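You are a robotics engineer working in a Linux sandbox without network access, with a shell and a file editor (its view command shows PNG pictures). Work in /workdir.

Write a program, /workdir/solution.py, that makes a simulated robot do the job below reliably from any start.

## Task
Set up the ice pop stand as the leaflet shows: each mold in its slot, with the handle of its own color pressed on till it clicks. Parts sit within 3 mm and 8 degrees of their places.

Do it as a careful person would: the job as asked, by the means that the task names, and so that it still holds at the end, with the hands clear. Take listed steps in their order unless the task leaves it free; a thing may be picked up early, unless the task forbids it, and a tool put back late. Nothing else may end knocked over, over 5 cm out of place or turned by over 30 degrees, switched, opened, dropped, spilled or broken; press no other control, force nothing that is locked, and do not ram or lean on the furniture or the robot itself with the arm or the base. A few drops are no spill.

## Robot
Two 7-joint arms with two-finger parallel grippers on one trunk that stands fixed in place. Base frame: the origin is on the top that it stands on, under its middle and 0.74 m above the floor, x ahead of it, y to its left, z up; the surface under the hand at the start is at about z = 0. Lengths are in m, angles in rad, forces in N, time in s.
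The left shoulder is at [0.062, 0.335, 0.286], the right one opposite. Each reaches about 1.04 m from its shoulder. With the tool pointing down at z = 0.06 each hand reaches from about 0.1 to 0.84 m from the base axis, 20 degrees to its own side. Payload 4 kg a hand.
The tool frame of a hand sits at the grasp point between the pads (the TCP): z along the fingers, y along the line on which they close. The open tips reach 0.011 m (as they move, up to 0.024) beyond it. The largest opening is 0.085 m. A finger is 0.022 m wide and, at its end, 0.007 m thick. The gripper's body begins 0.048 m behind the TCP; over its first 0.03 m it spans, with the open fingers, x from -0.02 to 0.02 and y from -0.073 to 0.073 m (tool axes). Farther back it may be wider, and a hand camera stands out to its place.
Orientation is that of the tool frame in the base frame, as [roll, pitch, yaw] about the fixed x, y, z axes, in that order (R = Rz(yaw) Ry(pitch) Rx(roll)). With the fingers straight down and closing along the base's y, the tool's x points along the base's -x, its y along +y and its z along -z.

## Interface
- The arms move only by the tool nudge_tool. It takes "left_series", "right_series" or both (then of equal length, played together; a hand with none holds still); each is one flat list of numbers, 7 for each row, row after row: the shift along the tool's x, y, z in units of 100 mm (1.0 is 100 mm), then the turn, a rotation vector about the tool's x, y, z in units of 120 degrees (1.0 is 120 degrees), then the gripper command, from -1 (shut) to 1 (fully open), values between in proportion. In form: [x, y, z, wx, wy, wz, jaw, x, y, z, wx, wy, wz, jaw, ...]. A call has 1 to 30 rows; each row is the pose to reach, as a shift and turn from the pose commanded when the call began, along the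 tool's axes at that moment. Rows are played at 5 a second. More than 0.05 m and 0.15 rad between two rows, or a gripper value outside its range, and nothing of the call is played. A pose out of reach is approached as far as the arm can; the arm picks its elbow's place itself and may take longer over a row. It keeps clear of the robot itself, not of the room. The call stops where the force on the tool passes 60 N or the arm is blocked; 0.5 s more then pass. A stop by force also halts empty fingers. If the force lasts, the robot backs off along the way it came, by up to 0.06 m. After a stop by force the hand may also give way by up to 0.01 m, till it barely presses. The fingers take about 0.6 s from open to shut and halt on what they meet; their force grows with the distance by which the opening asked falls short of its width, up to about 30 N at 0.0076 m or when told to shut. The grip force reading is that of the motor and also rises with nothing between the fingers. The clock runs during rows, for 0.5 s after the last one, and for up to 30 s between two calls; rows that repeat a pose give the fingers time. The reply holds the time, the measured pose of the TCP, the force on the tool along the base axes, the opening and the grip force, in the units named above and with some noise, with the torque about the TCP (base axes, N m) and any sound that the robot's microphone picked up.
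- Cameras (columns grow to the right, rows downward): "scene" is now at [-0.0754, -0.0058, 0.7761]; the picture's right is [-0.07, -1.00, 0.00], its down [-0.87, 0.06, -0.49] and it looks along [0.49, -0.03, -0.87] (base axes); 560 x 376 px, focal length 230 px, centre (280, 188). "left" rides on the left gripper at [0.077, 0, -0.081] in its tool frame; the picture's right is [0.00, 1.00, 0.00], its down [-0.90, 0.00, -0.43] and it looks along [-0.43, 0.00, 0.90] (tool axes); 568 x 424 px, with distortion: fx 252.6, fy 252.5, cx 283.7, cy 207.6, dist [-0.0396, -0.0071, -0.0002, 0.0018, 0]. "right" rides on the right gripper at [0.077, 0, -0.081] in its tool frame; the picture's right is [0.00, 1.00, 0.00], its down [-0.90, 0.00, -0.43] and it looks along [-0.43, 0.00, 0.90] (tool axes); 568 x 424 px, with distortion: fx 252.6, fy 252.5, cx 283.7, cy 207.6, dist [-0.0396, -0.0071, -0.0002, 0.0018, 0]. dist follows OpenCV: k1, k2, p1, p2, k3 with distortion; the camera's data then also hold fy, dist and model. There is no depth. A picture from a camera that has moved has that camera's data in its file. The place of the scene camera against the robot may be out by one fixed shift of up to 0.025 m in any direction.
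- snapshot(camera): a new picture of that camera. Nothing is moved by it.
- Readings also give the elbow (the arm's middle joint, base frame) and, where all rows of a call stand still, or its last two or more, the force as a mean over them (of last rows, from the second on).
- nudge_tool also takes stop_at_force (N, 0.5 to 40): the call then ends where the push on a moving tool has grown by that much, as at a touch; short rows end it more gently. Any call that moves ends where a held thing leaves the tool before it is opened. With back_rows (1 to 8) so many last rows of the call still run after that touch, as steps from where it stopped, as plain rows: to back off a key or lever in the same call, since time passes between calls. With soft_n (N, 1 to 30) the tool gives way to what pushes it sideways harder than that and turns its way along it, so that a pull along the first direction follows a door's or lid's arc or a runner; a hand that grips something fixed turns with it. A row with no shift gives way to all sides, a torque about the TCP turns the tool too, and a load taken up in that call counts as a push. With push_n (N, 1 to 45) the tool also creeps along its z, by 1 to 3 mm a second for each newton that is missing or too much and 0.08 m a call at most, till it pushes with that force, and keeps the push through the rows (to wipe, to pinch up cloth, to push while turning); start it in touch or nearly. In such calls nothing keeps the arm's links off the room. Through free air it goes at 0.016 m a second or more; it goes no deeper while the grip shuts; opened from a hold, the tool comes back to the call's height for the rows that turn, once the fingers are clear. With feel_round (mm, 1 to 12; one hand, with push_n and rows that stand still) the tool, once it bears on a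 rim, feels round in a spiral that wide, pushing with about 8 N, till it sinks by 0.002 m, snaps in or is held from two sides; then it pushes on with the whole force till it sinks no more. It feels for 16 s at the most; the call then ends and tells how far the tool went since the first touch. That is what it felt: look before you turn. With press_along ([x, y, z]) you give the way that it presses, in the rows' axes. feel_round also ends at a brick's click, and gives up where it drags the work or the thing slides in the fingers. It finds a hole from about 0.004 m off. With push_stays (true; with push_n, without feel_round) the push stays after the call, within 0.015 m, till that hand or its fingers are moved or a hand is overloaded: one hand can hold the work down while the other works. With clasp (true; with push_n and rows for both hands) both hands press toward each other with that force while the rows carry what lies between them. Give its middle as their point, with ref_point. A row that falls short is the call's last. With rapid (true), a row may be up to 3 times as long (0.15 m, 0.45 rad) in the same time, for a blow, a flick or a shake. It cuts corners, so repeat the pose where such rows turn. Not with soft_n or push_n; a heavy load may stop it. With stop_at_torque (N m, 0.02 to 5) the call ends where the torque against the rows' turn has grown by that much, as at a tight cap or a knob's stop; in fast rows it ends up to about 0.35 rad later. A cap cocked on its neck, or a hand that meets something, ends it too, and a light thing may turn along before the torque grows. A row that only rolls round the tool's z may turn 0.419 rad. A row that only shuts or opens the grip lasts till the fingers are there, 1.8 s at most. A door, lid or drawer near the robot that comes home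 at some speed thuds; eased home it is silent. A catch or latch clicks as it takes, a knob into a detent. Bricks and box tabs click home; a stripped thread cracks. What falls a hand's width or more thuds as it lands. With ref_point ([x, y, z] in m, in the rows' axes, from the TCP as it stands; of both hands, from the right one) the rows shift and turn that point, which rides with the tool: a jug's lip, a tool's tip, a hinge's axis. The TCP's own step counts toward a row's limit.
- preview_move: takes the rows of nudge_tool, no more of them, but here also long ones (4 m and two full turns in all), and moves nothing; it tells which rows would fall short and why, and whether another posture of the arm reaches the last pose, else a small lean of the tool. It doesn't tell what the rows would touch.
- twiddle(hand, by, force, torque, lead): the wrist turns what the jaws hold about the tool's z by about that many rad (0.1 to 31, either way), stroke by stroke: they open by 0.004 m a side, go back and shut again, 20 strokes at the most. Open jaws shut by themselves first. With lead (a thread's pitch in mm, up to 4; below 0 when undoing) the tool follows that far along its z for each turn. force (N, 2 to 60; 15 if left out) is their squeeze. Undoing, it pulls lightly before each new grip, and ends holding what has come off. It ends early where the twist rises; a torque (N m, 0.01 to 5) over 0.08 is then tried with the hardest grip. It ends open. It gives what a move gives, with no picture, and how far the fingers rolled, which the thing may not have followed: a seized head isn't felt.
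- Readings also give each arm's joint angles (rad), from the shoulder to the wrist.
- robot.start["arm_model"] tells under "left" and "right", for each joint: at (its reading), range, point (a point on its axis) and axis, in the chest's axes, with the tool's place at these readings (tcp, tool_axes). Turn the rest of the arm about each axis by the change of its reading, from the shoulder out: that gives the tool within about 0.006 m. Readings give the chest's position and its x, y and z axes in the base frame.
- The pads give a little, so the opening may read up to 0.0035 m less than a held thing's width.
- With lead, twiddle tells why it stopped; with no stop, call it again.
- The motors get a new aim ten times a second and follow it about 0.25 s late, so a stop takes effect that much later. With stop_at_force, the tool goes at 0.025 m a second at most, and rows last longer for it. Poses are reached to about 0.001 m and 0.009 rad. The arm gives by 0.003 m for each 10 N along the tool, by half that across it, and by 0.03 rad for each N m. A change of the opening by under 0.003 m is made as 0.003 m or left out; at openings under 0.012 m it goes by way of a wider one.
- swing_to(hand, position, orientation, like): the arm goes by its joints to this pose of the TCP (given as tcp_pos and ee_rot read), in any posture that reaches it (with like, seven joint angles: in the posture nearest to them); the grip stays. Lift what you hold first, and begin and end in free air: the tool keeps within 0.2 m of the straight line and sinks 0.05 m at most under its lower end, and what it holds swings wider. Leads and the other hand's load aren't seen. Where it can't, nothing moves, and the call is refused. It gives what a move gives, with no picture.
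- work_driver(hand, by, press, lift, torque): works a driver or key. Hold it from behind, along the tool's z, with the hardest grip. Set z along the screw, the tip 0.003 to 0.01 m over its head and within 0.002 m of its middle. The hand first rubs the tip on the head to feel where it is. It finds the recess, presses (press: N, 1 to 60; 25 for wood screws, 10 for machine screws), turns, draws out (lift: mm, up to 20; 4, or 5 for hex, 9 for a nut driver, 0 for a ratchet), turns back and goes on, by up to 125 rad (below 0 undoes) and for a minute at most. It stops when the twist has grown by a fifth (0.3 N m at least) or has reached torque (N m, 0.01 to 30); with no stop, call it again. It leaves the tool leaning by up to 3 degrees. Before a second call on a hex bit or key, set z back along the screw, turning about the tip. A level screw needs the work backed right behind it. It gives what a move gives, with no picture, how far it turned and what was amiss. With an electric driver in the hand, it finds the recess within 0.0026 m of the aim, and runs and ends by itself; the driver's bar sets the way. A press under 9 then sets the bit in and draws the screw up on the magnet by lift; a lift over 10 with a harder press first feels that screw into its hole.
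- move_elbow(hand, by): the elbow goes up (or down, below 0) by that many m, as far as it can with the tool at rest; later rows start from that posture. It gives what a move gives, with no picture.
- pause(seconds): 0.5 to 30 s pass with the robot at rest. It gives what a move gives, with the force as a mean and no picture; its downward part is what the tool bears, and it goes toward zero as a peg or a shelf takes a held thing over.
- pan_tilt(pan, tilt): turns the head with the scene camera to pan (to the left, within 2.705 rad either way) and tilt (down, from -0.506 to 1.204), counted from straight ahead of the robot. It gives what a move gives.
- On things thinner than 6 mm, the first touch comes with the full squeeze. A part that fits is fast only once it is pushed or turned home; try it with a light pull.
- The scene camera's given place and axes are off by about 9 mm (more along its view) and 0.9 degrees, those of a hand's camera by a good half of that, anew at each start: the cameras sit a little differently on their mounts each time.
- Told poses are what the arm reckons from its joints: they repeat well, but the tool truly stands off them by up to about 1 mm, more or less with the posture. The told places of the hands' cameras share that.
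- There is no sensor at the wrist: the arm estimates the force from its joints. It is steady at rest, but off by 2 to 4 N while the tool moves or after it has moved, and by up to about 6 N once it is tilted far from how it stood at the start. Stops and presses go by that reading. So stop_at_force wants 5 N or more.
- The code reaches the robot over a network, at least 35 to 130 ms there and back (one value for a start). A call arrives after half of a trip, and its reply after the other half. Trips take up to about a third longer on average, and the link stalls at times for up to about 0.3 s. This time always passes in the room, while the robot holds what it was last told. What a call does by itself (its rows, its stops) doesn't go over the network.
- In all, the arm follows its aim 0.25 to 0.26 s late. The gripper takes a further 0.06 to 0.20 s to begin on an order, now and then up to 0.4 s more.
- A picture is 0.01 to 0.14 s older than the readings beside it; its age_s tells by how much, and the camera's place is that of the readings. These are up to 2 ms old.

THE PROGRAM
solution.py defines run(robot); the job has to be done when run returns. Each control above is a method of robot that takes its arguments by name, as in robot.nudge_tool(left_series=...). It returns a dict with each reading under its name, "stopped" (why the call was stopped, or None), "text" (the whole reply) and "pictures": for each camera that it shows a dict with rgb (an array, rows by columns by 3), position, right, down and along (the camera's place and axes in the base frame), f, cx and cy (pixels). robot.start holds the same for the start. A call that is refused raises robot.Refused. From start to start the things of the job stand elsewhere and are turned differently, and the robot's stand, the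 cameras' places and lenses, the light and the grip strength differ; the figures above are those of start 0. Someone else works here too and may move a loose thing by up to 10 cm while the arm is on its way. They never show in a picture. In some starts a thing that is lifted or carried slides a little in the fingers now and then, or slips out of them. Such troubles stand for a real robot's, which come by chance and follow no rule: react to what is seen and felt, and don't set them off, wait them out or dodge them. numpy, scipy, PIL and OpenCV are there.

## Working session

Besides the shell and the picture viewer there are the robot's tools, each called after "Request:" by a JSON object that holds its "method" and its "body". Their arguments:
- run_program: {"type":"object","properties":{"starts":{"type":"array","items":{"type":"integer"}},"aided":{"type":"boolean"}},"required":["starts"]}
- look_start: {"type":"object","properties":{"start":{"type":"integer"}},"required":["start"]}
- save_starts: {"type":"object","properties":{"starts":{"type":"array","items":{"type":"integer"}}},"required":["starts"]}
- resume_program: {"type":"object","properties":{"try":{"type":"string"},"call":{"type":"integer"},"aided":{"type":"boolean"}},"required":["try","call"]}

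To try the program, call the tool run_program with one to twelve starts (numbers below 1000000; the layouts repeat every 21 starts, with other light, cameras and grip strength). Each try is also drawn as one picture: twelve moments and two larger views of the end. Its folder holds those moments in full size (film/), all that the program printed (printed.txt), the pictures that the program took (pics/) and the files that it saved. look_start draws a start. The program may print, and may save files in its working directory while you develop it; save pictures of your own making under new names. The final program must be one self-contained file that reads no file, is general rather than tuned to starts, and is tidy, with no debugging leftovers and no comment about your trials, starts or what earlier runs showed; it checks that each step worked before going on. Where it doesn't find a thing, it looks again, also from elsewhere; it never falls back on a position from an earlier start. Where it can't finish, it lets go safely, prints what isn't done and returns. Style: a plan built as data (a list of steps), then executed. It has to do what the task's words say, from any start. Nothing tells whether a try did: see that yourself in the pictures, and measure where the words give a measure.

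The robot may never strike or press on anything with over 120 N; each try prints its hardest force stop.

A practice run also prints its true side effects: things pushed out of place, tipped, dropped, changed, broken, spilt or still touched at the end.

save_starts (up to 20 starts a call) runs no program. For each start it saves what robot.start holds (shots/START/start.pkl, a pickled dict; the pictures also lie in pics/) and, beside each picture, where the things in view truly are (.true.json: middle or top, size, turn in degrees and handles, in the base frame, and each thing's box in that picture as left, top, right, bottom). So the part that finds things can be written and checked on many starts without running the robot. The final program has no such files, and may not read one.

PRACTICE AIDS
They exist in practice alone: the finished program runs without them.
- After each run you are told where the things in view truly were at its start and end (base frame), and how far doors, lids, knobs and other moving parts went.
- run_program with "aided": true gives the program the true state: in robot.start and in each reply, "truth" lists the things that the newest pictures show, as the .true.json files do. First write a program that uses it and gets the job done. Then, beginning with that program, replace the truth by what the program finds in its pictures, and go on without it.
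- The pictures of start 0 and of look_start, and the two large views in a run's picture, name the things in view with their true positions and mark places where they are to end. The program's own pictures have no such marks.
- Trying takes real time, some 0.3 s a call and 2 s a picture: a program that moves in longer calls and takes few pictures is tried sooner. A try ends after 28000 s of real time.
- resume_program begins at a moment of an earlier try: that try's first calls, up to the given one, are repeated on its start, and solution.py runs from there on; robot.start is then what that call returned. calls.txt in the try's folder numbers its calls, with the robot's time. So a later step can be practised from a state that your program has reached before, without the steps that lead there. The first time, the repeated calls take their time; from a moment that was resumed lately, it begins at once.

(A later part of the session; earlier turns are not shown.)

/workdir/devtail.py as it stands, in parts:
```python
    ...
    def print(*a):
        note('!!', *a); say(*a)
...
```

```bash
cd /workdir && cat src/k_crew.py src/l_planner.py; cat devtail.py off.py replay.py t20.py t21.py t23.py; ls runs | tail -30
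```

```text
# ---------------------------------------------------------------- moving and looking

class Crew:
    """The two arms and the cameras: moves that keep clear of everything, and looks at a spot."""

    def __init__(self, robot, bench):
        self.link, self.bench = Link(robot), bench
        self.left, self.right = self.arms = [Arm(name, self.link) for name in ("left", "right")]
        self.left.other, self.right.other = self.right, self.left
        self.head = Camera("scene")

    def snapshot(self, camera):
        picture = self.link.call("snapshot", camera=camera.name)["pictures"][camera.name]
        robot = Solids.join([TRUNK] * (camera is not self.head) + [arm.body() for arm in self.arms])
        return View(picture, camera, robot, {arm.name: arm.pose for arm in self.arms})

    def nearest(self, spot):
        return sorted(self.arms, key=lambda arm: np.linalg.norm(arm.chain.shoulder - spot))

    def standing(self, arm):
        """What of the other arm cannot be moved out of this arm's way."""
        return arm.other.stump if arm.other.load is None else arm.other.solids()

    def move(self, arm, goal, later=(), keep_free=Solids.boxes()):
        """Swings to a posture, once the idle arm is clear of the way there and of the later postures."""
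        world, other = self.bench.airspace(), arm.other
        path = arm.route(goal, world + self.standing(arm))
        if other.load is None:
            way = [q for a, b in zip([arm.q] + path, path) for q in np.linspace(a, b, int(arm.travel(b, a) / 0.15) + 2)[1:]]
            sweep = Solids.join([arm.solids(q) for q in [*way, *later]] + [keep_free])
            if other.room(other.q[None], sweep, other.cargo())[0] < 0.029:
                self.make_way(other, sweep)
            path = arm.route(goal, world + other.solids(), path[:-1])
        arm.go(path)

    def make_way(self, arm, sweep=Solids.boxes()):
        """Takes an idle arm to a resting place, outside the swept space if there is one."""
        side = np.sign(arm.chain.shoulder[1])
        x, y, z, yaw = grid([0.1, 0.22, 0.34, 0.46], [0.2, 0.32, 0.42, 0.52, 0.62], [0.3, 0.4], np.arange(0, 360, 45)).T
        poses = shift(np.c_[x, side * y, z]) @ spin(Z, yaw) @ DOWN
        world = self.bench.airspace() + arm.other.solids()
        costs = 2 * np.abs(y - 0.45) + 2 * np.abs(x - 0.25)
        for space in (world + sweep, world):
            for _, q in islice(arm.choices(poses, costs, space, 0.029), 3):
                with suppress(Trouble):
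                    return arm.go(arm.route(q, world))

    def look(self, arm, target, distance, unlike=(), size=0.05, twist=0.0, along=-Z):
        """A view of the target, about `along` but in a direction (with `twist`, a roll) unlike those of the given views."""
        tilt, around, roll = grid(np.arange(4, 80, 12), np.arange(0, 360, 30), np.arange(0, 360, 30)).T
        aim = shift(target) @ spin(Z, around) @ spin(Y, tilt) @ spin(Z, roll - around) @ DOWN
        eyes = aim @ shift(-distance * Z) @ spin(X, -8)
        poses = eyes @ inv(arm.mount)
        costs = 2.7 * (1 - aim[:, :3, 2] @ along) + 0.8 * (1 + poses[:, 2, 2])
        for view in unlike:
            angle = np.degrees(np.arccos(np.clip(-aim[:, :3, 2] @ unit(view.eye - target), -1, 1)))
            rolled = np.degrees(np.arccos(np.clip(eyes[:, :3, 0] @ view.pose[:3, 0], -1, 1)))
            costs += 4 * np.maximum(1 - angle / 32, 0) + twist * np.maximum(1 - rolled / 65, 0)
        blockers = self.bench.walls() + arm.column + (arm.other.stump if arm.other.load is None else arm.other.body())
        cloud = target + size * grid([-1, 0, 1], [-1, 0, 1], [0])
        costs += np.repeat([3 * blockers.hide(eye, cloud).mean() for eye in eyes[::12, :3, 3]], 12)
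        for k, q in islice(arm.choices(poses, costs, self.bench.airspace() + self.standing(arm)), 4):
            with suppress(Trouble):
                self.move(arm, q, keep_free=Solids.rod(eyes[k, :3, 3], target, size))
                return self.snapshot(arm.camera)
        raise Trouble(f"the {arm.name} hand cannot look at {target.round(2)}")

    def looks(self, arm, target, distance, count, unlike=(), **options):
        views = []
        for _ in range(count):
            views.append(self.look(arm, target, distance, [*unlike, *views], **options))
        return views
# ---------------------------------------------------------------- choosing grasps

def hand_room(poses, widths, openings, obstacles, backs=(0.012, 0.026, 0.04)):
    """How far the opened hand stays from the obstacles as it comes along its z to each pose and shuts there."""
    room = np.zeros(len(poses))
    for width, opening in np.unique(np.c_[widths, openings], axis=0):
        steps = np.r_[finger_tip(width) - finger_tip(opening), -np.array(backs)]
        points = (hand_points(opening) + np.outer(steps, Z)[:, None]).reshape(-1, 3)
        alike = (widths == width) & (openings == opening)
        room[alike] = obstacles.distance(carry(poses[alike], points[points[:, 2] > -0.13]), 0.008).min(1)
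    return room


def squeeze_cost(room):
    """A cost that rises as the free room shrinks."""
    return np.interp(room, [-0.002, 0, 0.002, 0.005], [20, 10, 2.5, 0], left=np.inf)


NEAR = shift(-0.04 * Z)
Pick = namedtuple("Pick", "cost arm grasp hover lifts postures")


class Planner:
    """Chooses how to pick a part up, pass it to the other hand, bring it to its seat or lay it aside."""

    LEANS, AROUND = np.r_[[[0, 0]], grid([20, 40], np.arange(0, 360, 45))].T
    UPS = (spin(Z, AROUND) @ spin(Y, LEANS))[:, :3, 2]
    PASSING, LAYING_ASIDE = 4, 14

    def __init__(self, crew):
        self.crew, self.bench = crew, crew.bench
        self.handovers = {}

    def world(self, arm):
        return self.bench.walls() + arm.other.stump

    def rise(self, points):
        """How far the points must go up to be above everything on the table."""
        return np.maximum(self.bench.OVERHEAD + 0.02 - points[..., 2].min(-1), 0.03)

    def crowding(self, part, keep, things):
        """What the lack of room costs for the part's grasps `keep`; infinite where the hand does not fit."""
        kind = part.kind
        grasps = part.pose @ kind.grasps[keep], kind.widths[keep], kind.openings[keep]
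        free = hand_room(*grasps, self.bench.ground(), ()) > 1.8 * MM
        free[free] = hand_room(*(a[free] for a in grasps), part.solids(), (0.02,)) > 1.2 * MM
        costs = np.full(len(keep), np.inf)
        costs[free] = squeeze_cost(hand_room(*(a[free] for a in grasps), things))
        return costs

    def lift(self, part, tool, things):
        """The shift that takes the part out from among its neighbours, and its cost."""
        if abs(part.pose[2, 2]) > 0.95:
            return 0.045 * Z, 0
        points = np.vstack([carry(part.pose, part.kind.skin), carry(tool, hand_solids(0.02)[:4].skin(0.01))])
        at_rest = np.minimum(things.distance(points, 0.005), 0.003)
        swept = points + (self.UPS[:, None] * np.arange(0.006, 0.07, 0.006)[:, None])[:, :, None]
        costs = self.LEANS / 20 + np.maximum(at_rest - things.distance(swept, 0.005), 0).max((1, 2)) / MM
        return 0.045 * self.UPS[costs.argmin()], costs.min()

    def climb(self, arm, q, tool, points, things, ups):
        """A straight way up from among the things for these tool-frame points: its shift and its postures."""
        points = carry(tool, points)
        for up in ups:
            step = up / up[2] * self.rise(points)
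            room = things.distance(points + np.linspace(0, 1, 12)[:, None, None] * step, 0.005)
            if room.min() > room[0].min() - 0.002:
                path = arm.trace(q, shift(step) @ tool, self.world(arm))
                if path is not None:
                    return step, path
        return None, None

    def fits_in(self, part, poses, width):
        """Whether the hand has room in these poses at the stand, also for letting go."""
        others = Solids.join([Stand.BODY.at(self.bench.stand)] + [p.solids() for p in self.bench.parts if p is not part])
        widths = np.full(len(poses), width)
        return (poses[:, 2, 2] < -0.68) & (hand_room(poses, widths, widths + 0.012, others) > MM)

    def way_in(self, arm, part, hold, width):
        """Postures from above the stand down to the part's seat, for the part held so; None if there are none."""
        seat = self.bench.seat(part)
        poses = np.array([seat, seat @ FLIP]) @ inv(hold)
        poses = poses[self.fits_in(part, poses, width)]
        rise = np.tile(self.rise(carry(seat, part.kind.skin)) * Z, (2, 1))
        return next((path for _, path in arm.ways(poses, np.zeros(2), rise, self.world(arm))), None)

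    def takeovers(self, part, hold, width):
        """The grasps fit for installing that the other hand has room for while the part is held so, and their costs."""
        kind = part.kind
        keep = np.flatnonzero(kind.final & (kind.openings - kind.widths > 0.008))
        rival = hand_solids(width + 0.012) + hand_solids(width)
        room = hand_room(hold @ kind.grasps[keep], kind.widths[keep], kind.openings[keep] + 0.005, rival)
        costs = 2 * kind.costs[keep] + squeeze_cost(room - 0.004)
        keep, costs = keep[costs < 10], costs[costs < 10]
        return keep[np.argsort(costs + part.doubts[keep])], costs.min(initial=np.inf)

    def onward(self, arm, part, grasp):
        """What it costs to get from this grasp to the part's seat."""
        kind = part.kind
        if kind.final[grasp]:
            return self.LAYING_ASIDE * (self.way_in(arm, part, kind.holds[grasp], kind.widths[grasp]) is None)
        key = kind.holds[grasp].tobytes()
        if key not in self.handovers:
            self.handovers[key] = self.takeovers(part, kind.holds[grasp], kind.widths[grasp])[1]
        return min(self.PASSING + self.handovers[key], self.LAYING_ASIDE)

    def way_to(self, arm, q, part, grasp, things, lift):
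        """The ways down to a grasp and up again: the shift to hover at, the shift after the lift, the postures."""
        kind, tool = part.kind, part.pose @ part.kind.grasps[grasp]
        near, out = (arm.trace(q, T, self.world(arm), 0.005) for T in (tool @ NEAR, shift(lift) @ tool))
        if near is None or out is None:
            return None
        hand = hand_points(kind.openings[grasp])
        hover, down = self.climb(arm, near[-1], tool @ NEAR, hand, things + part.solids(), [-tool[:3, 2], *self.UPS])
        if hover is None:
            return None
        laden = np.vstack([hand_points(kind.widths[grasp]), carry(kind.holds[grasp], kind.skin)])
        away, up = self.climb(arm, out[-1], shift(lift) @ tool, laden, things, self.UPS)
        return None if away is None else (hover, [lift, lift + away], np.vstack([down[::-1], near[::-1], q, out, up]))

    def pick(self, part, *without):
        """The cheapest way to pick the part up, were the parts `without` gone; None if there is none."""
        kind, things = part.kind, self.bench.things(part, *without)
        poses = part.pose @ kind.grasps
        floors = kind.costs + part.doubts + 4 * (1 + poses[:, 2, 2]) + self.PASSING * ~kind.final
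        order = np.argsort(np.where(poses[:, 2, 2] < -0.64, floors, np.inf))[:(poses[:, 2, 2] < -0.64).sum()]
        best = Pick(40, *[None] * 5)
        lifts = cache(lambda grasp: self.lift(part, poses[grasp], things))
        onward = cache(lambda arm, grasp: self.onward(arm, part, grasp) - self.PASSING * (not kind.final[grasp]))
        for keep in np.array_split(order, len(order) // 150 + 1):
            if not len(keep) or floors[keep[0]] + 1.5 > best.cost:
                break
            costs = floors[keep] + self.crowding(part, keep, things)
            keep, costs = keep[costs < best.cost], costs[costs < best.cost]
            for arm in self.crew.arms:
                failures = Counter()
                for k, q in arm.choices(poses[keep], costs, self.world(arm), 0.008):
                    grasp, cost = keep[k], costs[k] + arm.strain(q) + 0.5 * arm.travel(q)
                    if cost + 0.2 > best.cost or len(failures) > 25:
                        break
                    if failures[grasp] > 2 or cost + lifts(grasp)[1] > best.cost:
                        continue
                    cost += lifts(grasp)[1] + onward(arm, grasp)
                    if cost < best.cost:
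                        way = self.way_to(arm, q, part, grasp, things, lifts(grasp)[0])
                        if way is None:
                            failures[grasp] += 1
                        else:
                            best = Pick(cost, arm, grasp, *way)
        return None if best.arm is None else best

    def meeting(self, giver):
        """Where the other hand takes the giver's part: its grasp, the giver's posture and the taker's way in.

        That is low, beside the stand and far from the table's edges if it can be.
        """
        part, taker = giver.load, giver.other
        kind, world = part.kind, self.bench.airspace()
        usable = (k for k in self.takeovers(part, giver.hold, giver.gap)[0]
                  if self.way_in(taker, part, kind.holds[k], kind.widths[k]) is not None)
        for grasp in islice(usable, 8):
            places = RANDOM.uniform([0.2, -0.38, 0.17], [0.44, 0.38, 0.32], (6000, 3))
            gives = frame(Rotation.random(6000, random_state=RANDOM).as_matrix(), places) @ inv(giver.hold)
            takes = gives @ giver.hold @ kind.grasps[grasp]
            inward = np.sign(giver.chain.shoulder[1]) * (takes[:, 1, 2] - gives[:, 1, 2])
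            fair = (gives[:, 2, 2] < 0.1) & (takes[:, 2, 2] < 0.1) & (inward > 0.5)
            gives, takes, places = gives[fair], takes[fair], places[fair]
            index, postures = taker.chain.postures(takes)
            costs = np.full(len(takes), np.inf)
            np.minimum.at(costs, index, taker.strain(postures) + 0.5 * taker.travel(postures))
            costs += 14 * places[:, 2] + 6 * np.abs(places[:, 0] - 0.27) + 8 * np.abs(np.abs(places[:, 1] - self.bench.table[1, 3]) - 0.18)
            for n, goal in islice(giver.choices(gives, costs, world + taker.stump), 30):
                out = giver.trace(goal, gives[n] @ shift(-0.07 * Z), world + taker.stump, cargo=hand_points(giver.gap, coarse=True))
                if out is not None:
                    body = giver.body(goal)[10:] + giver.body(out[-1])[10:]
                    body.radius = 1.2 * body.radius
                    for _, path in taker.ways(takes[[n]], np.zeros(1), -0.07 * takes[[n], :3, 2], world + body, 0.004):
                        return grasp, goal, path
        return None

    def resting_place(self, arm):
        """Postures that bring the held part down onto a free piece of the table, as low-lying as may be."""
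        bench, part = self.bench, arm.load
        tilt, around = grid(np.arange(0, 61, 6), np.arange(0, 360, 15)).T
        tools = spin(Z, around) @ spin(Y, tilt) @ spin(Z, -around) @ DOWN
        tools = np.concatenate([tools, frame(arm.hold[:3, :3].T)[None]])
        lows = [carry(tools, points)[..., 2].min(1) for points in (carry(arm.hold, np.vstack(part.kind.hulls)), hand_points(arm.gap))]
        tools = shift(np.outer(-np.minimum(lows[0], lows[1] - 0.002), Z)) @ tools
        costs = 100 * (tools @ arm.hold)[:, 2, 3] + 2 * (1 + tools[:, 2, 2])
        costs[-1] *= (part.kind is not MOLD) + (tools[-1, 2, 2] > -0.6)
        spots = carry(bench.table, grid(np.arange(-0.44, 0.45, 0.02), np.arange(-0.2, 0.22, 0.02), [0.02]))
        taken = Solids.join([bench.things(part), bench.walls(), *(a.column for a in self.crew.arms), *bench.trays])
        free = taken.distance(spots, 0.1)
        remote = 30 * (0.1 - free) + 4 * np.abs(spots[:, 1] - bench.stand[1, 3]) + RANDOM.random(len(spots))
        n, k, yaw = grid(np.argsort(remote)[:12], np.argsort(costs)[:3], np.arange(0, 360, 45)).T
        poses = shift(spots[n] * [1, 1, 0]) @ spin(Z, yaw) @ tools[k]
        clear = taken.distance(carry(poses, arm.cargo())).min(1) > 0.02
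        rise = np.tile((bench.OVERHEAD + 0.02) * Z, (clear.sum(), 1))
        return next((path for _, path in arm.ways(poses[clear], (remote[n] + costs[k])[clear], rise, self.world(arm))), None)


import sys, time, traceback, pickle; sys.path.insert(0, '/workdir')
import dev
np.set_printoptions(precision=1, suppress=True, linewidth=200)
_run = run
U = np.array([1e3, 1e3, 1e3, 57.3, 57.3, 57.3])
def run(robot):
    global note, print
    robot = dev.Logged(robot); log = open('notes.txt', 'w'); say = __builtins__['print'] if isinstance(__builtins__, dict) else __builtins__.print
    states = open('states.pkl', 'wb'); snap = Crew.snapshot
    def snapshot(self, camera):
        view = snap(self, camera); pickle.dump((robot.n, dev.state(self, view)), states); states.flush(); return view
    Crew.snapshot = snapshot
    def note(*a):
        say(f'[{robot.n} {time.process_time():.0f}]', *a, file=log, flush=True)
    def print(*a):
        note('!!', *a); say(*a)
    try: _run(robot)
    except dev.CutOff: print('CUT OFF')
    except Exception: note(traceback.format_exc()); raise
"""Rebuilds views and the bench of a logged run, with the current core."""
import dev, numpy as np, cv2
from core import *
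import core
core.U=U=np.array([1e3,1e3,1e3,57.3,57.3,57.3])
np.set_printoptions(precision=2,suppress=True,linewidth=200)
class Run:
    def __init__(s,name,upto=1600):
        s.states=dict(dev.it(f'runs/{name}/states.pkl')); s.replies=[]
        for c in dev.it(f'runs/{name}/calls.pkl'):
            if isinstance(c[2],dict): s.replies.append(c[2])
            if len(s.replies)>upto: break
    def shots(s,lo,hi): return [n for n in s.states if lo<=n<=hi]
    def view(s,n,cams_at=None):
        st=s.states[n]; cam=Camera(st['camera']); cam.fix,cam.white=s.states[cams_at or n]['cams'][cam.name]
        return View(s.replies[n]['pictures'][cam.name],cam,Solids(*st['robot']),st['tools'])
    def bench(s,n):
        st=s.states[n]; b=Bench(); b.table,b.stand,b.leaflet=st['table'],st['stand'],st['leaflet']; b.trays=[Solids(*t) for t in st['trays']]
        for p,(pose,slot,inst,cl,seen,holder) in zip(b.parts,st['parts']): p.place,p.slot,p.installed,p.clicked,p.last_seen=pose,slot,inst,cl,seen
        return b
    def truth(s,n): return [(o['name'][8:],o['centre'],o['yaw'],o['tilt']) for o in s.replies[n].get('truth') or [] if o['name'] in('ice pop mold','ice pop handle')]
def part(b,name): return next(p for p in b.parts if p.name==name)
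def draw(view,items=(),zoom=1,box=None):
    im=(view.rgb*255).astype(np.uint8)
    x0,y0,x1,y1=box or (0,0,*view.size)
    im=cv2.resize(im[y0:y1,x0:x1],None,fx=zoom,fy=zoom,interpolation=cv2.INTER_CUBIC)
    for p,T,c in items:
        pts,uv,nr=p.contour(view,T)
        for u in uv: cv2.circle(im,tuple(((u-[x0,y0]+0.5)*zoom).astype(int)),1,c,-1)
    return im
def save(rows,path='v/a.png'):
    rows=[np.hstack([np.pad(i,((0,max(j.shape[0] for j in r)-i.shape[0]),(0,2),(0,0))) for i in r]) for r in rows]
    w=max(r.shape[1] for r in rows)
    cv2.imwrite(path,np.vstack([np.pad(r,((0,2),(0,w-r.shape[1]),(0,0))) for r in rows])[...,::-1])
"""Makes states.pkl for a run by feeding its logged replies to its own program."""
import sys,pickle,dev
run=sys.argv[1]
src=open(f'runs/{run}/solution.py').read().split('import sys, time, traceback')[0]
G={'U':1}; exec(src,G); log=dev.it(f'runs/{run}/calls.pkl'); out=open(f'runs/{run}/states.pkl','wb')
class R:
    class Refused(Exception): pass
    n=0
    def __init__(s): s.start=next(log)[2]
    def __getattr__(s,name):
        def call(**a):
            nm,args,r,_=next(log); assert nm==name,(s.n,nm,name)
            if isinstance(r,str): raise R.Refused(r)
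            s.n+=1
            if s.n>int(sys.argv[2]): sys.exit()
            return r
        return call
r=R(); snap=G['Crew'].snapshot
def snapshot(self,camera):
    v=snap(self,camera); pickle.dump((r.n,dev.state(self,v)),out); out.flush(); return v
G['Crew'].snapshot=snapshot
G['run'](r)
import pickle,sys,numpy as np
np.set_printoptions(precision=3,suppress=True,linewidth=200)
def it(path):
    with open(path,'rb') as f:
        while True:
            try: yield pickle.load(f)
            except (EOFError,pickle.UnpicklingError): return
if __name__=='__main__':
    run=sys.argv[1]; rng=[tuple(map(int,a.split('-'))) for a in sys.argv[2:]]
    n=-1
    for name,a,r,t in it(f'runs/{run}/calls.pkl'):
        if isinstance(r,dict): n+=1
        if n>max(b for _,b in rng): break
        if not any(lo<=n<=hi for lo,hi in rng): continue
        if not isinstance(r,dict): print(n,'REFUSED',name,a.get('hand'),r[:250]); continue
        hand=a.get('hand') or a.get('camera') or ('left' if 'left_series' in a else 'right')
        s=f"{n} {r.get('clock')} {name} {hand} rows={len(a.get(hand+'_series',[]))//7}"
        for h in ('left','right'):
            if h+'_tcp_pos' in r: s+=f" | {np.array(r[h+'_tcp_pos'])} g={r[h+'_finger_gap']*1000:.1f}"
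        print(s, str(r.get('stopped'))[:90], r.get('heard') or '')
"""Where held parts are in the tool frame, from the truth; prints jumps and slips."""
import sys,glob,numpy as np
from t20 import it
from scipy.spatial.transform import Rotation as Ro
np.set_printoptions(precision=0,suppress=True,linewidth=200)
for run in sys.argv[1:]:
    n=-1; last={}; state={}; after=0; held=None
    for name,a,r,t in it(f'runs/{run}/calls.pkl'):
        if not isinstance(r,dict): continue
        n+=1
        if n>1500: break
        state.update(r)
        T=[o for o in (r.get('truth') or []) if o['name'] in ('ice pop mold','ice pop handle')]
        if after and name!='snapshot':
            after-=1
            new=[o for o in T if not any(np.abs(np.subtract(o['centre'],p['centre'])).max()<0.003 for p in known)]
            print('      then',n,[(o['name'][8:],o['centre'],o['tilt']) for o in new][:3])
        if 'left_tcp_pos' not in r: continue
        for h in ('left','right'):
            p=np.array(r[h+'_tcp_pos']); R=Ro.from_euler('xyz',r[h+'_ee_rot']).as_matrix(); g=r[h+'_finger_gap']
            near=min(T,key=lambda o:np.linalg.norm(o['centre']-p),default=None)
            grip=r[h+'_grasp_force']>8
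            if h in last and 'left the tool' in str(r['stopped']) and g<0.0035 or (h in last and 'left the tool' in str(r['stopped']) and h in str(r['stopped']).split('):')[0]):
                o,rel,g0=last.pop(h)
                new=[q for q in T if not any(np.abs(np.subtract(q['centre'],k['centre'])).max()<0.003 for k in prevT)]
                print(run,n,'SLIP',h,name,o['name'][8:],'gap',round(g0*1000,1),'->',round(g*1000,1),'from',o['centre'],'tilt',o['tilt'],'tcp',p*1000,'toolz',R[:,2]*10,'now',[(q['centre'],q['tilt']) for q in new][:3],r.get('heard'))
                after=1; known=prevT
            elif grip and near is not None and np.linalg.norm(near['centre']-p)<0.065 and g>0.001:
                rel=R.T@(near['centre']-p)*1000
                if h in last and np.linalg.norm(rel-last[h][1])>2.5 and 'stop_at_force' not in a:
                    print(run,n,'slide',h,name,near['name'][8:],'gap',round(last[h][2]*1000,1),round(g*1000,1),last[h][1],'->',rel,'down in tool',R.T@[0,0,-10],'z',near['centre'][2])
                last[h]=(near,rel,g)
            elif not grip: last.pop(h,None)
        prevT=T
import sys,dev,numpy as np
from scipy.spatial.transform import Rotation as Ro
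np.set_printoptions(precision=1,suppress=True,linewidth=220)
run,hand,lo,hi=sys.argv[1],sys.argv[2],int(sys.argv[3]),int(sys.argv[4]); n=-1
for name,a,r,t in dev.it(f'runs/{run}/calls.pkl'):
    if not isinstance(r,dict): continue
    n+=1
    if n>hi: break
    if n<lo or 'clock' not in r or not (a.get('hand')==hand or hand+'_series' in a): continue
    p=np.array(r[hand+'_tcp_pos']); R=Ro.from_euler('xyz',r[hand+'_ee_rot']).as_matrix()
    o=min([o for o in r.get('truth') or [] if o['name'][8:] in('mold','handle')] or [dict(centre=[9,9,9],tilt=0,yaw=0)],key=lambda o:np.linalg.norm(o['centre']-p))
    s=a.get(hand+'_series',[0]*7)
    print(n,name[:5],len(s)//7,f'jaw {(s[-1]+1)*42.6:.1f} gap {r[hand+"_finger_gap"]*1e3:.1f} F {r[hand+"_grasp_force"]}',p*1e3,'z',R[:,2],o['centre'],o['tilt'],o['yaw'],'rel',R.T@(o['centre']-p)*1e3,str(r['stopped'])[8:90] if r['stopped'] else '',r.get('heard') or '')
009_start2
009_start3
009_start4
009_start5
009_start6
009_start7
009_start8
009_start9
010_start1
010_start3
010_start4
011_start1
011_start14
011_start3
011_start4
012_start1
013_start3
014_start1
015_start0
015_start10
015_start11
015_start12
015_start13
015_start2
015_start3
015_start5
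015_start6
015_start7
015_start8
015_start9
```

```bash
cd /workdir && for s in 7 13; do echo == $s; grep -n '!!' runs/015_start$s/notes.txt | head -5; n=$(grep -n 'no free route' runs/015_start$s/notes.txt | head -1 | cut -d: -f1); sed -n "$((n-14)),$((n+6))p" runs/015_start$s/notes.txt | cut -c1-220; done
```

```text
== 7
149:[242 33] !! press the back row's handles on: no free route for the left arm
151:[244 36] !! press the back row's handles on: no free route for the left arm
153:[246 38] !! press the back row's handles on: no free route for the left arm
155:[248 41] !! press the back row's handles on: no free route for the left arm
157:[250 44] !! press the back row's handles on: no free route for the left arm
[219 27]   down None [-0.3  0.2  0.5  0.2 -0.1 -0.3]
[220 27]   shut 10.0 10.6 [ 1.7 -0.5 -4.1]
[224 28]   hold yellow handle [ 0.1 -0.5 -0.3 -0.1  0.7  1.3] 0.69 [123  63] 10.0
[228 28]   hold yellow handle [-0.9  0.2 -1.6  0.5  0.5 -0.9] 0.78 [45] 10.0
[228 28]   stand [-0.5 -0.9  0.   0.   0.  -0. ] 0.83 [50]
[229 28]   seated yellow mold [ 0.1 -0.3 -0.2  0.5  0.  -0. ] 0.42 [38]
[231 28]   hold yellow handle [ 0.2 -0.  -0.1  0.4  0.3  0.1] 0.76 [44] 10.0
[231 28]   stand [0.1 0.3 0.  0.  0.  0.1] 0.82 [47]
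[234 28]   hold yellow handle [-0.4 -0.1  1.6 -0.   0.2 -0. ] 0.76 [39] 10.0
[234 28]   stand [-0.2 -0.1  0.   0.   0.  -0.1] 0.79 [38]
[236 28]   seat stopped in row 4 ( [-0.2  0.8  0.5  0.2 -0.1  0.2] [ 1.8 -0.7 -0.6]
[237 28]   press 20 stopped in row 8 ( [ 0.   0.3 -0.8  0.3  0.1 -0. ] [0.3 0.8 1.9] 1
[240 28]   seated yellow handle [ 0.7 -0.8  0.4  0.8 -0.2  0.1] 0.86 [64]
[240 31] pick orange handle left 6.7 width 54 64 at [ 0.  12.5 10.1] tool z [-0. -0. -1.] [ 238.8 -370.7   14.2]
[242 33] !! press the back row's handles on: no free route for the left arm
[242 34] pick orange handle left 6.7 width 54 64 at [ 0.  12.5 10.1] tool z [-0. -0. -1.] [ 238.8 -370.7   14.2]
[244 36] !! press the back row's handles on: no free route for the left arm
[244 37] pick orange handle left 6.7 width 54 64 at [ 0.  12.5 10.1] tool z [-0. -0. -1.] [ 238.8 -370.7   14.2]
[246 38] !! press the back row's handles on: no free route for the left arm
[246 39] pick orange handle left 6.7 width 54 64 at [ 0.  12.5 10.1] tool z [-0. -0. -1.] [ 238.8 -370.7   14.2]
[248 41] !! press the back row's handles on: no free route for the left arm
== 13
150:[234 29] !! press the back row's handles on: no free route for the left arm
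152:[236 31] !! press the back row's handles on: no free route for the left arm
154:[238 33] !! press the back row's handles on: no free route for the left arm
156:[240 35] !! press the back row's handles on: no free route for the left arm
158:[242 37] !! press the back row's handles on: no free route for the left arm
[209 25]   shut 9.9 10.6 [0.1 1.  0.8]
[213 26]   hold yellow handle [-0.4 -0.2 -0.5  1.3  0.1 -0.1] 0.87 [76 67] 9.9
[219 26]   hold yellow handle [ 1.5  0.3  2.1 -0.3  1.7  0.5] 0.84 [57] 9.9
[219 26]   stand [ 0.3 -1.7  0.   0.   0.   0.6] 0.76 [72]
[220 26]   seated yellow mold [ 0.2  0.3  0.3 -0.5  0.1 -0.1] 0.67 [36]
[222 26]   hold yellow handle [ 0.2 -0.  -0.5  0.4 -0.4 -0.2] 0.78 [55] 9.9
[222 26]   stand [-0.1  0.   0.  -0.   0.   0. ] 0.82 [45]
[225 26]   hold yellow handle [-0.   0.2  0.6 -0.3  0.6 -0. ] 0.79 [52] 9.9
[225 26]   stand [-0.1  0.1  0.  -0.   0.   0. ] 0.78 [35]
[227 26]   seat stopped in row 5 ( [ 0.9  0.3  1.8 -0.1  0.1  0.1] [0.4 0.6 3.2]
[228 26]   press 20 stopped in row 9 ( [0.7 0.2 1.  0.1 0.1 0.2] [-1.  -0.8  3.1] 0
[229 26]   press 28 None [ 0.6 -0.8 -1.6  0.   0.3  0. ] [-3.8  4.4 25.4] 1
[232 27]   seated yellow handle [ 0.5 -0.3  0.3  0.1  0.3  0.6] 0.84 [72]
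[232 27] pick orange handle left 6.8 width 54 64 at [-0.   9.7 -2.8] tool z [-0.  -0.4 -0.9] [ 179.2 -503.7   19.4]
[234 29] !! press the back row's handles on: no free route for the left arm
[234 29] pick orange handle left 6.8 width 54 64 at [-0.   9.7 -2.8] tool z [-0.  -0.4 -0.9] [ 179.2 -503.7   19.4]
[236 31] !! press the back row's handles on: no free route for the left arm
[236 31] pick orange handle left 6.8 width 54 64 at [-0.   9.7 -2.8] tool z [-0.  -0.4 -0.9] [ 179.2 -503.7   19.4]
[238 33] !! press the back row's handles on: no free route for the left arm
[238 33] pick orange handle left 6.8 width 54 64 at [-0.   9.7 -2.8] tool z [-0.  -0.4 -0.9] [ 179.2 -503.7   19.4]
[240 35] !! press the back row's handles on: no free route for the left arm
```

```bash
cd /workdir && grep -n 'green\|!!' runs/015_start8/notes.txt | cut -c1-200 | head -70; echo; grep -n -B12 -A3 'did not click' runs/015_start6/notes.txt | cut -c1-220; cat dev.py; cat t10.py
```

```text
3:[28 7] leaflet [586.  -42.   -0.9] ['red', 'orange', 'yellow', 'green', 'blue', 'purple'] 0.8819087
7:[34 9] search green handle [ 395.1 -358.4   22.8] [-1.   0.2 -0.1] 0.83 [ 68 102  99]
17:[40 14] search green mold [137.8 233.   45.9] [ 0.3 -0.1  1. ] 0.49 [ 2 43 13]
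22:[41 15] looking at [112.2 233.7  25. ] left 0.7 ['green mold']
23:[49 16] search green mold [130.5 227.2  41.5] [-0.  0.  1.] 0.91 [ 72  72 103]
27:[53 17]   around green mold [ 0.1  1.1  0.4  0.1  0.6 -0.3] 0.58 [14]
31:[55 17]   around green mold [ 0.   0.1  0.  -0.   0.1 -0.1] 0.58 [13  1]
46:[81 19] !! put the back row's molds in: no longer in place: blue mold
96:[171 26]   around green mold [-1.5 -0.7  0.4  0.4 -0.3 -0.2] 0.84 [120]
98:[173 26]   around green mold [-0.5 -0.3 -0.6  0.  -0.1  0.2] 0.83 [120  93]
109:[191 27] pick green mold right 1.9 width 46 56 at [-0.  -1.6 40.3] tool z [-0.2  0.1 -1. ] [128.6 227.3  41.6]
110:[194 27]   target green mold [ 0.3 -0.6 -0.2  0.2 -0.4 -0.4] 0.9 [102]
111:[196 27]   target green mold [-0.1 -0.1  0.   0.1  0.1 -0.1] 0.95 [102 120]
114:[203 27]   hold green mold [ 0.2  1.6 -0.6  0.9 -1.3  0.4] 0.86 [103] 45.6
115:[207 28]   hold green mold [-0.5  0.1 -0.  -0.4  0.6  0.4] 0.89 [102] 45.6
117:[211 28]   hold green mold [ 0.6 -0.1  1.1 -1.4  4.6 -1. ] 0.82 [96] 45.6
120:[216 28]   seated green mold [ 1.3  0.6 -0.  -0.1  2.5  0.2] 0.78 [57]
125:[220 29]   around green handle [ 0.5 -1.5 -0.3 -1.1  0.5  0.5] 0.84 [84]
130:[222 29]   around green handle [ 0.4  0.2 -0.4 -1.2  0.2  0.1] 0.91 [84 58]
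155:[268 34]   around green handle [-0.3  0.6 -0.   0.  -0.2 -0.4] 0.87 [110]
160:[270 34]   around green handle [ 0.1  0.   0.1 -0.2  0.1  0.1] 0.91 [110 125]
178:[295 36]   around green handle [-0.7 -0.3  0.1 -0.1 -0.1 -0.1] 0.89 [141]
182:[297 36]   around green handle [-0.2 -0.5  2.3  0.3  0.1  0.2] 0.91 [141 215]
205:[343 46]   around green handle [-0.7 -0.1 -0.4 -0.2 -0.8  0.1] 0.73 [35]
208:[345 46]   around green handle [-0.2 -0.   0.  -0.  -0.3 -0.1] 0.73 [35  0]
233:[392 51]   around green handle [0. 0. 0. 0. 0. 0.] 0.0 [0]
235:[394 51]   around green handle [0. 0. 0. 0. 0. 0.] 0.0 [0 0]
258:[437 55] pick green handle right 6.0 width 12 22 at [  0.   16.9 -21.8] tool z [-0. -0. -1.] [ 394.1 -360.1   24.2]
259:[440 55]   target green handle [ 1.9  0.7 -1.1 -0.5 -0.6  0. ] 0.76 [114]
260:[442 55]   target green handle [-0.1 -0.3 -0.3  0.1  0.1 -0.2] 0.81 [116  95]
263:[448 55]   hold green handle [-0.5  1.1  2.5  0.2 -4.4  1.3] 0.77 [47] 12.0
265:[458 57]   hold green handle [ 0.8 -0.7 -0.9  0.6  0.4  0.2] 0.91 [40 84] 12.0
266:[461 57]   hold green handle [-0.1 -0.   0.   0.2 -0.2  0. ] 0.89 [39 92] 12.0
269:[468 57]   hold green handle [-0.2  0.6 -0.4  0.1  0.1 -0.2] 0.92 [84 61] 10.1
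270:[474 58]   hold green handle [ 1.3 -0.9  0.7 -0.6  2.1 -0.1] 0.76 [49] 10.1
272:[475 58]   seated green mold [ 1.   0.5 -0.1 -0.7  2.8 -0.2] 0.33 [35]
273:[477 58]   hold green handle [-0.7 -0.2 -0.  -0.6 -0.7  0.3] 0.7 [44] 10.1
275:[479 58] !! press the front row's handles on: the green handle met something
276:[487 59]   hold green handle [-0.5  0.3  0.2  1.4 -2.8 -0. ] 0.83 [49 64 78] 10.1
277:[490 59]   hold green handle [ 0.5  0.  -0.4 -0.2  0.8  0.2] 0.73 [49] 10.1
279:[491 59]   seated green mold [ 0.9  0.3 -0.1 -0.3  2.5  0.2] 0.3 [30]
280:[493 59]   hold green handle [ 0.4 -0.2  0.3 -0.5  2.5 -0.1] 0.75 [47] 10.1
282:[496 59]   hold green handle [ 0.8  0.4 -2.4  1.1 -2.7  0.3] 0.74 [40] 10.1
285:[498 59] !! press the front row's handles on: the green handle does not go in
286:[506 60]   hold green handle [-2.  -0.1  3.6  0.1  0.1 -0.8] 0.84 [48 26 63] 10.1
287:[509 60]   hold green handle [ 1.5 -0.5 -1.4 -0.4  0.3  0.4] 0.73 [49] 10.1
289:[510 60]   seated green mold [ 1.2  0.6 -0.2 -0.7  2.3  0.2] 0.33 [33]
290:[512 60]   hold green handle [-0.4  0.4  0.  -0.4  1.9  0.3] 0.75 [45] 10.1
292:[515 60]   hold green handle [ 1.1  0.3 -3.4  1.2 -4.1  0.4] 0.74 [44] 10.1
295:[517 60] !! press the front row's handles on: the green handle does not go in
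296:[525 61]   hold green handle [-2.3 -0.6  4.7 -0.2  1.5 -1.2] 0.84 [48 22 67] 10.1
297:[528 61]   hold green handle [ 0.8  0.  -1.4 -0.3  0.4  0.7] 0.72 [48] 10.1
299:[529 62]   seated green mold [ 1.2  0.5 -0.1 -0.4  2.2  0.2] 0.32 [34]
300:[531 62]   hold green handle [ 0.4  0.2  0.1 -0.5  2.1  0.1] 0.76 [45] 10.1
302:[534 62]   hold green handle [ 0.9  0.4 -3.8  1.1 -4.   0.4] 0.71 [41] 10.1
305:[536 62] !! press the front row's handles on: the green handle does not go in
306:[544 63]   hold green handle [-2.2 -0.5  4.3  0.2  2.1 -0.5] 0.85 [48 76 65] 10.1
307:[547 63]   hold green handle [ 1.6  0.2 -0.2 -0.   2.8  0. ] 0.75 [49] 10.1
309:[548 63]   seated green mold [ 1.   0.3 -0.1 -0.3  2.2  0. ] 0.33 [33]
310:[550 63]   hold green handle [ 0.2 -0.1  0.3 -0.5  0.3  0.3] 0.77 [47] 10.1
312:[553 63]   hold green handle [ 0.5  0.3 -3.5  0.8 -3.9  0.4] 0.72 [43] 10.1
315:[555 63] !! press the front row's handles on: the green handle does not go in
316:[563 64]   hold green handle [-1.9 -0.3  4.4 -0.7  0.3 -1.4] 0.87 [49 27 66] 10.1
317:[566 64]   hold green handle [ 1.4 -0.2 -1.  -0.4  3.6  0.6] 0.77 [47] 10.1
319:[567 64]   seated green mold [ 1.   0.2 -0.1 -0.1  2.2  0.1] 0.39 [31]
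320:[569 64]   hold green handle [-0.   0.2 -0.3 -0.3 -0.5  0.4] 0.77 [47] 10.1
322:[572 64]   hold green handle [ 0.6  0.2 -2.9  1.  -4.2  0.4] 0.74 [43] 10.1
325:[574 64] !! press the front row's handles on: the green handle does not go in
326:[582 65]   hold green handle [-2.  -0.5  4.1  0.9  1.7 -0.6] 0.82 [48 77 66] 10.1
327:[585 65]   hold green handle [ 0.9  0.1 -1.2 -0.5  0.4  0.1] 0.74 [48] 10.1

182-[296 35]   hold orange handle [-0.2 -0.1 -1.2  0.2  1.2  0.4] 0.78 [49] 9.9
183-[296 35]   stand [ 0.5  0.5  0.   0.   0.  -0. ] 0.87 [65]
184-[297 35]   seated orange mold [-0.  -0.1 -0.3  0.1  0.  -0.1] 0.65 [33]
185-[299 35]   hold orange handle [-0.4 -0.2 -0.   0.3 -1.1  0.5] 0.78 [49] 9.9
186-[299 35]   stand [-0.1 -0.2  0.   0.   0.   0.1] 0.86 [63]
187-[302 36]   hold orange handle [ 0.8  0.3  0.8  0.1  3.8 -0.2] 0.81 [42] 9.9
188-[302 36]   stand [-0.4  0.   0.   0.   0.  -0.2] 0.74 [29]
189-[304 36]   seat stopped in row 4 ( [ 0.7 -1.4  4.7 -0.6  0.  -0.2] [-0.8  0.2  0.8]
190-[305 36]   press 20 stopped in row 9 ( [-0.1 -1.9  4.8 -0.7 -0.1 -0.2] [-0.1 -0.8  3. ] 0
191-[306 36]   press 28 None [ 0.7 -4.4  3.9 -1.6 -0.1 -0.3] [-3.6  4.4 27.6] 0
192-[307 36]   press 36 None [ 1.6 -4.4  3.3 -1.9  0.1 -0.1] [-7.1  9.9 52.1] 0
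193-[308 36]   press 40 stopped in row 7 ( [ 2.  -5.8 -1.2 -1.9  0.2 -0.3] [-2.7  2.4  2.9] 0
194:[308 36] !! press the back row's handles on: the orange handle did not click
195-[315 36]   hold orange handle [-0.9  0.7 -5.3 -0.4 -4.8 -1.1] 0.86 [46 60 74] 9.9
196-[318 36]   hold orange handle [ 0.1 -0.5 -1.3 -0.2 -0.5  1. ] 0.75 [46] 9.9
197-[318 36]   stand [ 0.9 -0.5  0.   0.   0.   0.1] 0.64 [96]
--
267-[436 53]   hold blue handle [-0.4  0.6  0.3  0.2  4.   0.2] 0.83 [49] 9.9
268-[436 53]   stand [-0.5 -0.9 -0.  -0.  -0.   0.6] 0.87 [74]
269-[437 53]   seated blue mold [ 0.2 -0.1  0.1 -0.   0.2  0.1] 0.67 [36]
270-[439 53]   hold blue handle [ 0.1 -0.3  0.4 -0.8  0.9  0. ] 0.82 [46] 9.9
271-[439 53]   stand [-0.2  0.   0.   0.  -0.  -0.2] 0.77 [33]
272-[442 53]   hold blue handle [ 0.3  0.3  0.7 -0.2  1.6  0.1] 0.8 [41] 9.9
273-[442 53]   stand [ 0.  -0.   0.   0.  -0.   0.1] 0.7 [23]
274-[444 53]   seat stopped in row 5 ( [ 1.1 -0.5  1.9 -0.1 -0.2  0.1] [-2.2 -2.1  1.3]
275-[445 53]   press 20 stopped in row 8 ( [ 1.4 -0.4  1.8  0.2 -0.2  0.1] [-0.9 -1.1  2.3] 0
276-[446 53]   press 28 stopped in row 9 ( [ 1.4 -0.4  1.7  0.2 -0.2  0.1] [-1.   0.9  2.9] 0
277-[447 53]   press 36 None [ 1.2 -0.4  0.5  0.3 -0.2  0. ] [-4.   6.5 29.3] 0
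278-[448 53]   press 40 None [ 1.8 -2.4 -1.2 -1.  -0.1  0. ] [-6.5 15.8 53.8] 0
279:[448 53] !! press the front row's handles on: the blue handle did not click
280-[456 53]   hold blue handle [ 0.4  0.3 -3.4  0.3 -3.  -1.3] 0.94 [51 61 69] 9.9
281-[459 54]   hold blue handle [ 0.3  0.   0.4 -0.   2.5  0.9] 0.83 [49] 9.9
282-[459 54]   stand [ 0.6 -0.2  0.   0.  -0.   0.1] 0.84 [57]
"""Development wrapper: logs every call and reply, and cuts a try off after a limit of real time or calls."""
import pickle, time
class CutOff(BaseException): pass
class Logged:
    def __init__(s, robot, path='calls.pkl', limit=2400, calls=3000):
        s.robot=robot; s.Refused=robot.Refused; s.f=open(path,'wb'); s.n=0; s.all=0; s.end=time.time()+limit; s.calls=calls
        s.start=s._keep('start',{},robot.start)
    def _keep(s,name,args,r):
        pickle.dump((name,args,r,time.time()),s.f); s.f.flush()
        if isinstance(r,dict):
            s.truth=r.get('truth'); r={k:v for k,v in r.items() if k!='truth'}
        return r
    def __getattr__(s,name):
        def call(**a):
            s.all+=1
            if s.all>s.calls or time.time()>s.end: raise CutOff()
            try: r=getattr(s.robot,name)(**a)
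            except s.Refused as e:
                s._keep(name,a,str(e)); raise
            s.n+=1
            return s._keep(name,a,r)
        return call
def it(path):
    with open(path,'rb') as f:
        while True:
            try: yield pickle.load(f)
            except (EOFError,pickle.UnpicklingError): return
def load(path): return list(it(path))
def state(crew, view):
    b=crew.bench; S=lambda s:(s.T,s.half,s.radius)
    return dict(camera=view.camera.name, fix=view.camera.fix, white=view.camera.white, robot=S(view.robot), tools=view.tools,
                table=b.table, stand=b.stand, leaflet=b.leaflet, trays=[S(t) for t in b.trays],
                cams={c.name:(c.fix,c.white) for c in (crew.left.camera,crew.right.camera,crew.head)},
                parts=[(p.pose,p.slot,p.installed,p.clicked,p.last_seen,p.holder and p.holder.name) for p in b.parts])
from core import *
BACK,FRONT=(2,1,0),(5,4,3)
import pickle,json,glob,sys
from dev import load
np.set_printoptions(precision=3,suppress=True,linewidth=170)
def setup(k):
    s=pickle.load(open(f'shots/{k}/start.pkl','rb')); things=[]
    for f in glob.glob(f'shots/{k}/pics/*.true.json')+glob.glob(f'shots/{k+21}/pics/*.true.json'): things+=json.load(open(f))['things']
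    class R: start=s
    job=Job(R); b=job.bench; seen=[]
    TR=pickle.load(open('truths.pkl','rb')); tr=[v for r,v in TR.items() if int(r.split('start')[1])==k]
    for t in things:
        if any(np.allclose(t['centre'],c,atol=.005) for c in seen): continue
        seen.append(t['centre']); P=placed((*t['centre'][:2],t['yaw']+90))
        if t['name']=='ice pop stand': b.stand=P; b.table=P@shift((0,0.02,0))
        if t['name']=='leaflet': b.leaflet=P
        if t['name']=='parts tray': b.trays.append(tray_solids(t['size'][2]>.02).at(P))
    for p in b.parts:
        p.slot=COLOURS.index(p.colour)
        for nme,c,T in tr[0]:
            if nme==p.kind.name and c==p.colour: p.place=T
    return job
if __name__=='__main__':
  for k,name in((2,'orange handle'),(13,'orange handle'),(1,'green mold')):
    job=setup(k); b=job.bench; p=[p for p in b.parts if p.name==name][0]
    if k==1: p.place=shift((.4023,-.0522,.0107))@spin(Z,-6)@spin(Y,90)@spin(Z,90)
    print(k,p.pose[:3,3],p.pose[:3,2],p.pose[:3,0],[(o.name,(o.pose[:3,3]-p.pose[:3,3]).round(3)) for o in b.parts if o.pose is not None and o is not p and apart(o.pose,p.pose)[0]<.1])
    keep=np.flatnonzero((p.pose@p.kind.grasps)[:,2,2]<-0.64); poses=p.pose@p.kind.grasps[keep]; w=p.kind.widths[keep]
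    g=hand_room(poses,w,b.ground(),[0]); s=hand_room(poses,w,p.solids(),[0,.02]); f=hand_room(poses,w,b.fixtures()); t=hand_room(poses,w,b.things(p))
    for width in np.unique(w):
        m=(w==width); ok=m&(g>.0018)&(s>.0025)
        print('  w',width,m.sum(),'ground',(m&(g>.0018)).sum(),'self',ok.sum(),'best fixture room',f[ok].max(initial=-1),'all',t[ok].max(initial=-1))
```

```bash
cd /workdir && cat > t24.py <<'E'
"""All easing calls: gap and force before and after, and how the true hold changed."""
import sys,dev,numpy as np
from scipy.spatial.transform import Rotation as Ro
np.set_printoptions(precision=1,suppress=True,linewidth=220)
for run in sys.argv[1:]:
    n=-1; jaw={'left':1,'right':1}; prev={}; since={'left':0,'right':0}
    for name,a,r,t in dev.it(f'runs/{run}/calls.pkl'):
        if not isinstance(r,dict): continue
        n+=1
        if 'clock' not in r or 'left_tcp_pos' not in r: continue
        for h in ('left','right'):
            p=np.array(r[h+'_tcp_pos']); R=Ro.from_euler('xyz',r[h+'_ee_rot']).as_matrix()
            o=min([o for o in r.get('truth') or [] if o['name'][8:] in('mold','handle')] or [dict(centre=[9,9,9],tilt=0,yaw=0)],key=lambda o:np.linalg.norm(o['centre']-p))
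            now=(r[h+'_finger_gap']*1e3,r[h+'_grasp_force'],R.T@(o['centre']-p)*1e3,r['clock'])
            if h+'_series' in a:
                j=a[h+'_series'][-1]
                if jaw[h]==-1 and j>-1 and (j+1)*42.6<prev[h][0]:
                    print(run,n,h,f'asked {(j+1)*42.6:.2f} gap {prev[h][0]:.1f}->{now[0]:.1f} F {prev[h][1]}->{now[1]} z {p[2]*1e3:.0f} moved',now[2]-prev[h][2],f'dt {now[3]-prev[h][3]:.1f} shut for {prev[h][3]-since[h]:.1f}',str(r['stopped'])[:40] if r['stopped'] else '')
                if j!=jaw[h]: since[h]=r['clock']
                jaw[h]=j
            prev[h]=now
E
python t24.py $(ls runs | grep '^01[2-5]')
```

```text
Traceback (most recent call last):
  File "/workdir/t24.py", line 7, in <module>
    for name,a,r,t in dev.it(f'runs/{run}/calls.pkl'):
                      ~~~~~~^^^^^^^^^^^^^^^^^^^^^^^^^
  File "/workdir/dev.py", line 24, in it
    with open(path,'rb') as f:
         ~~~~^^^^^^^^^^^
FileNotFoundError: [Errno 2] No such file or directory: 'runs/012_start1/calls.pkl'
```

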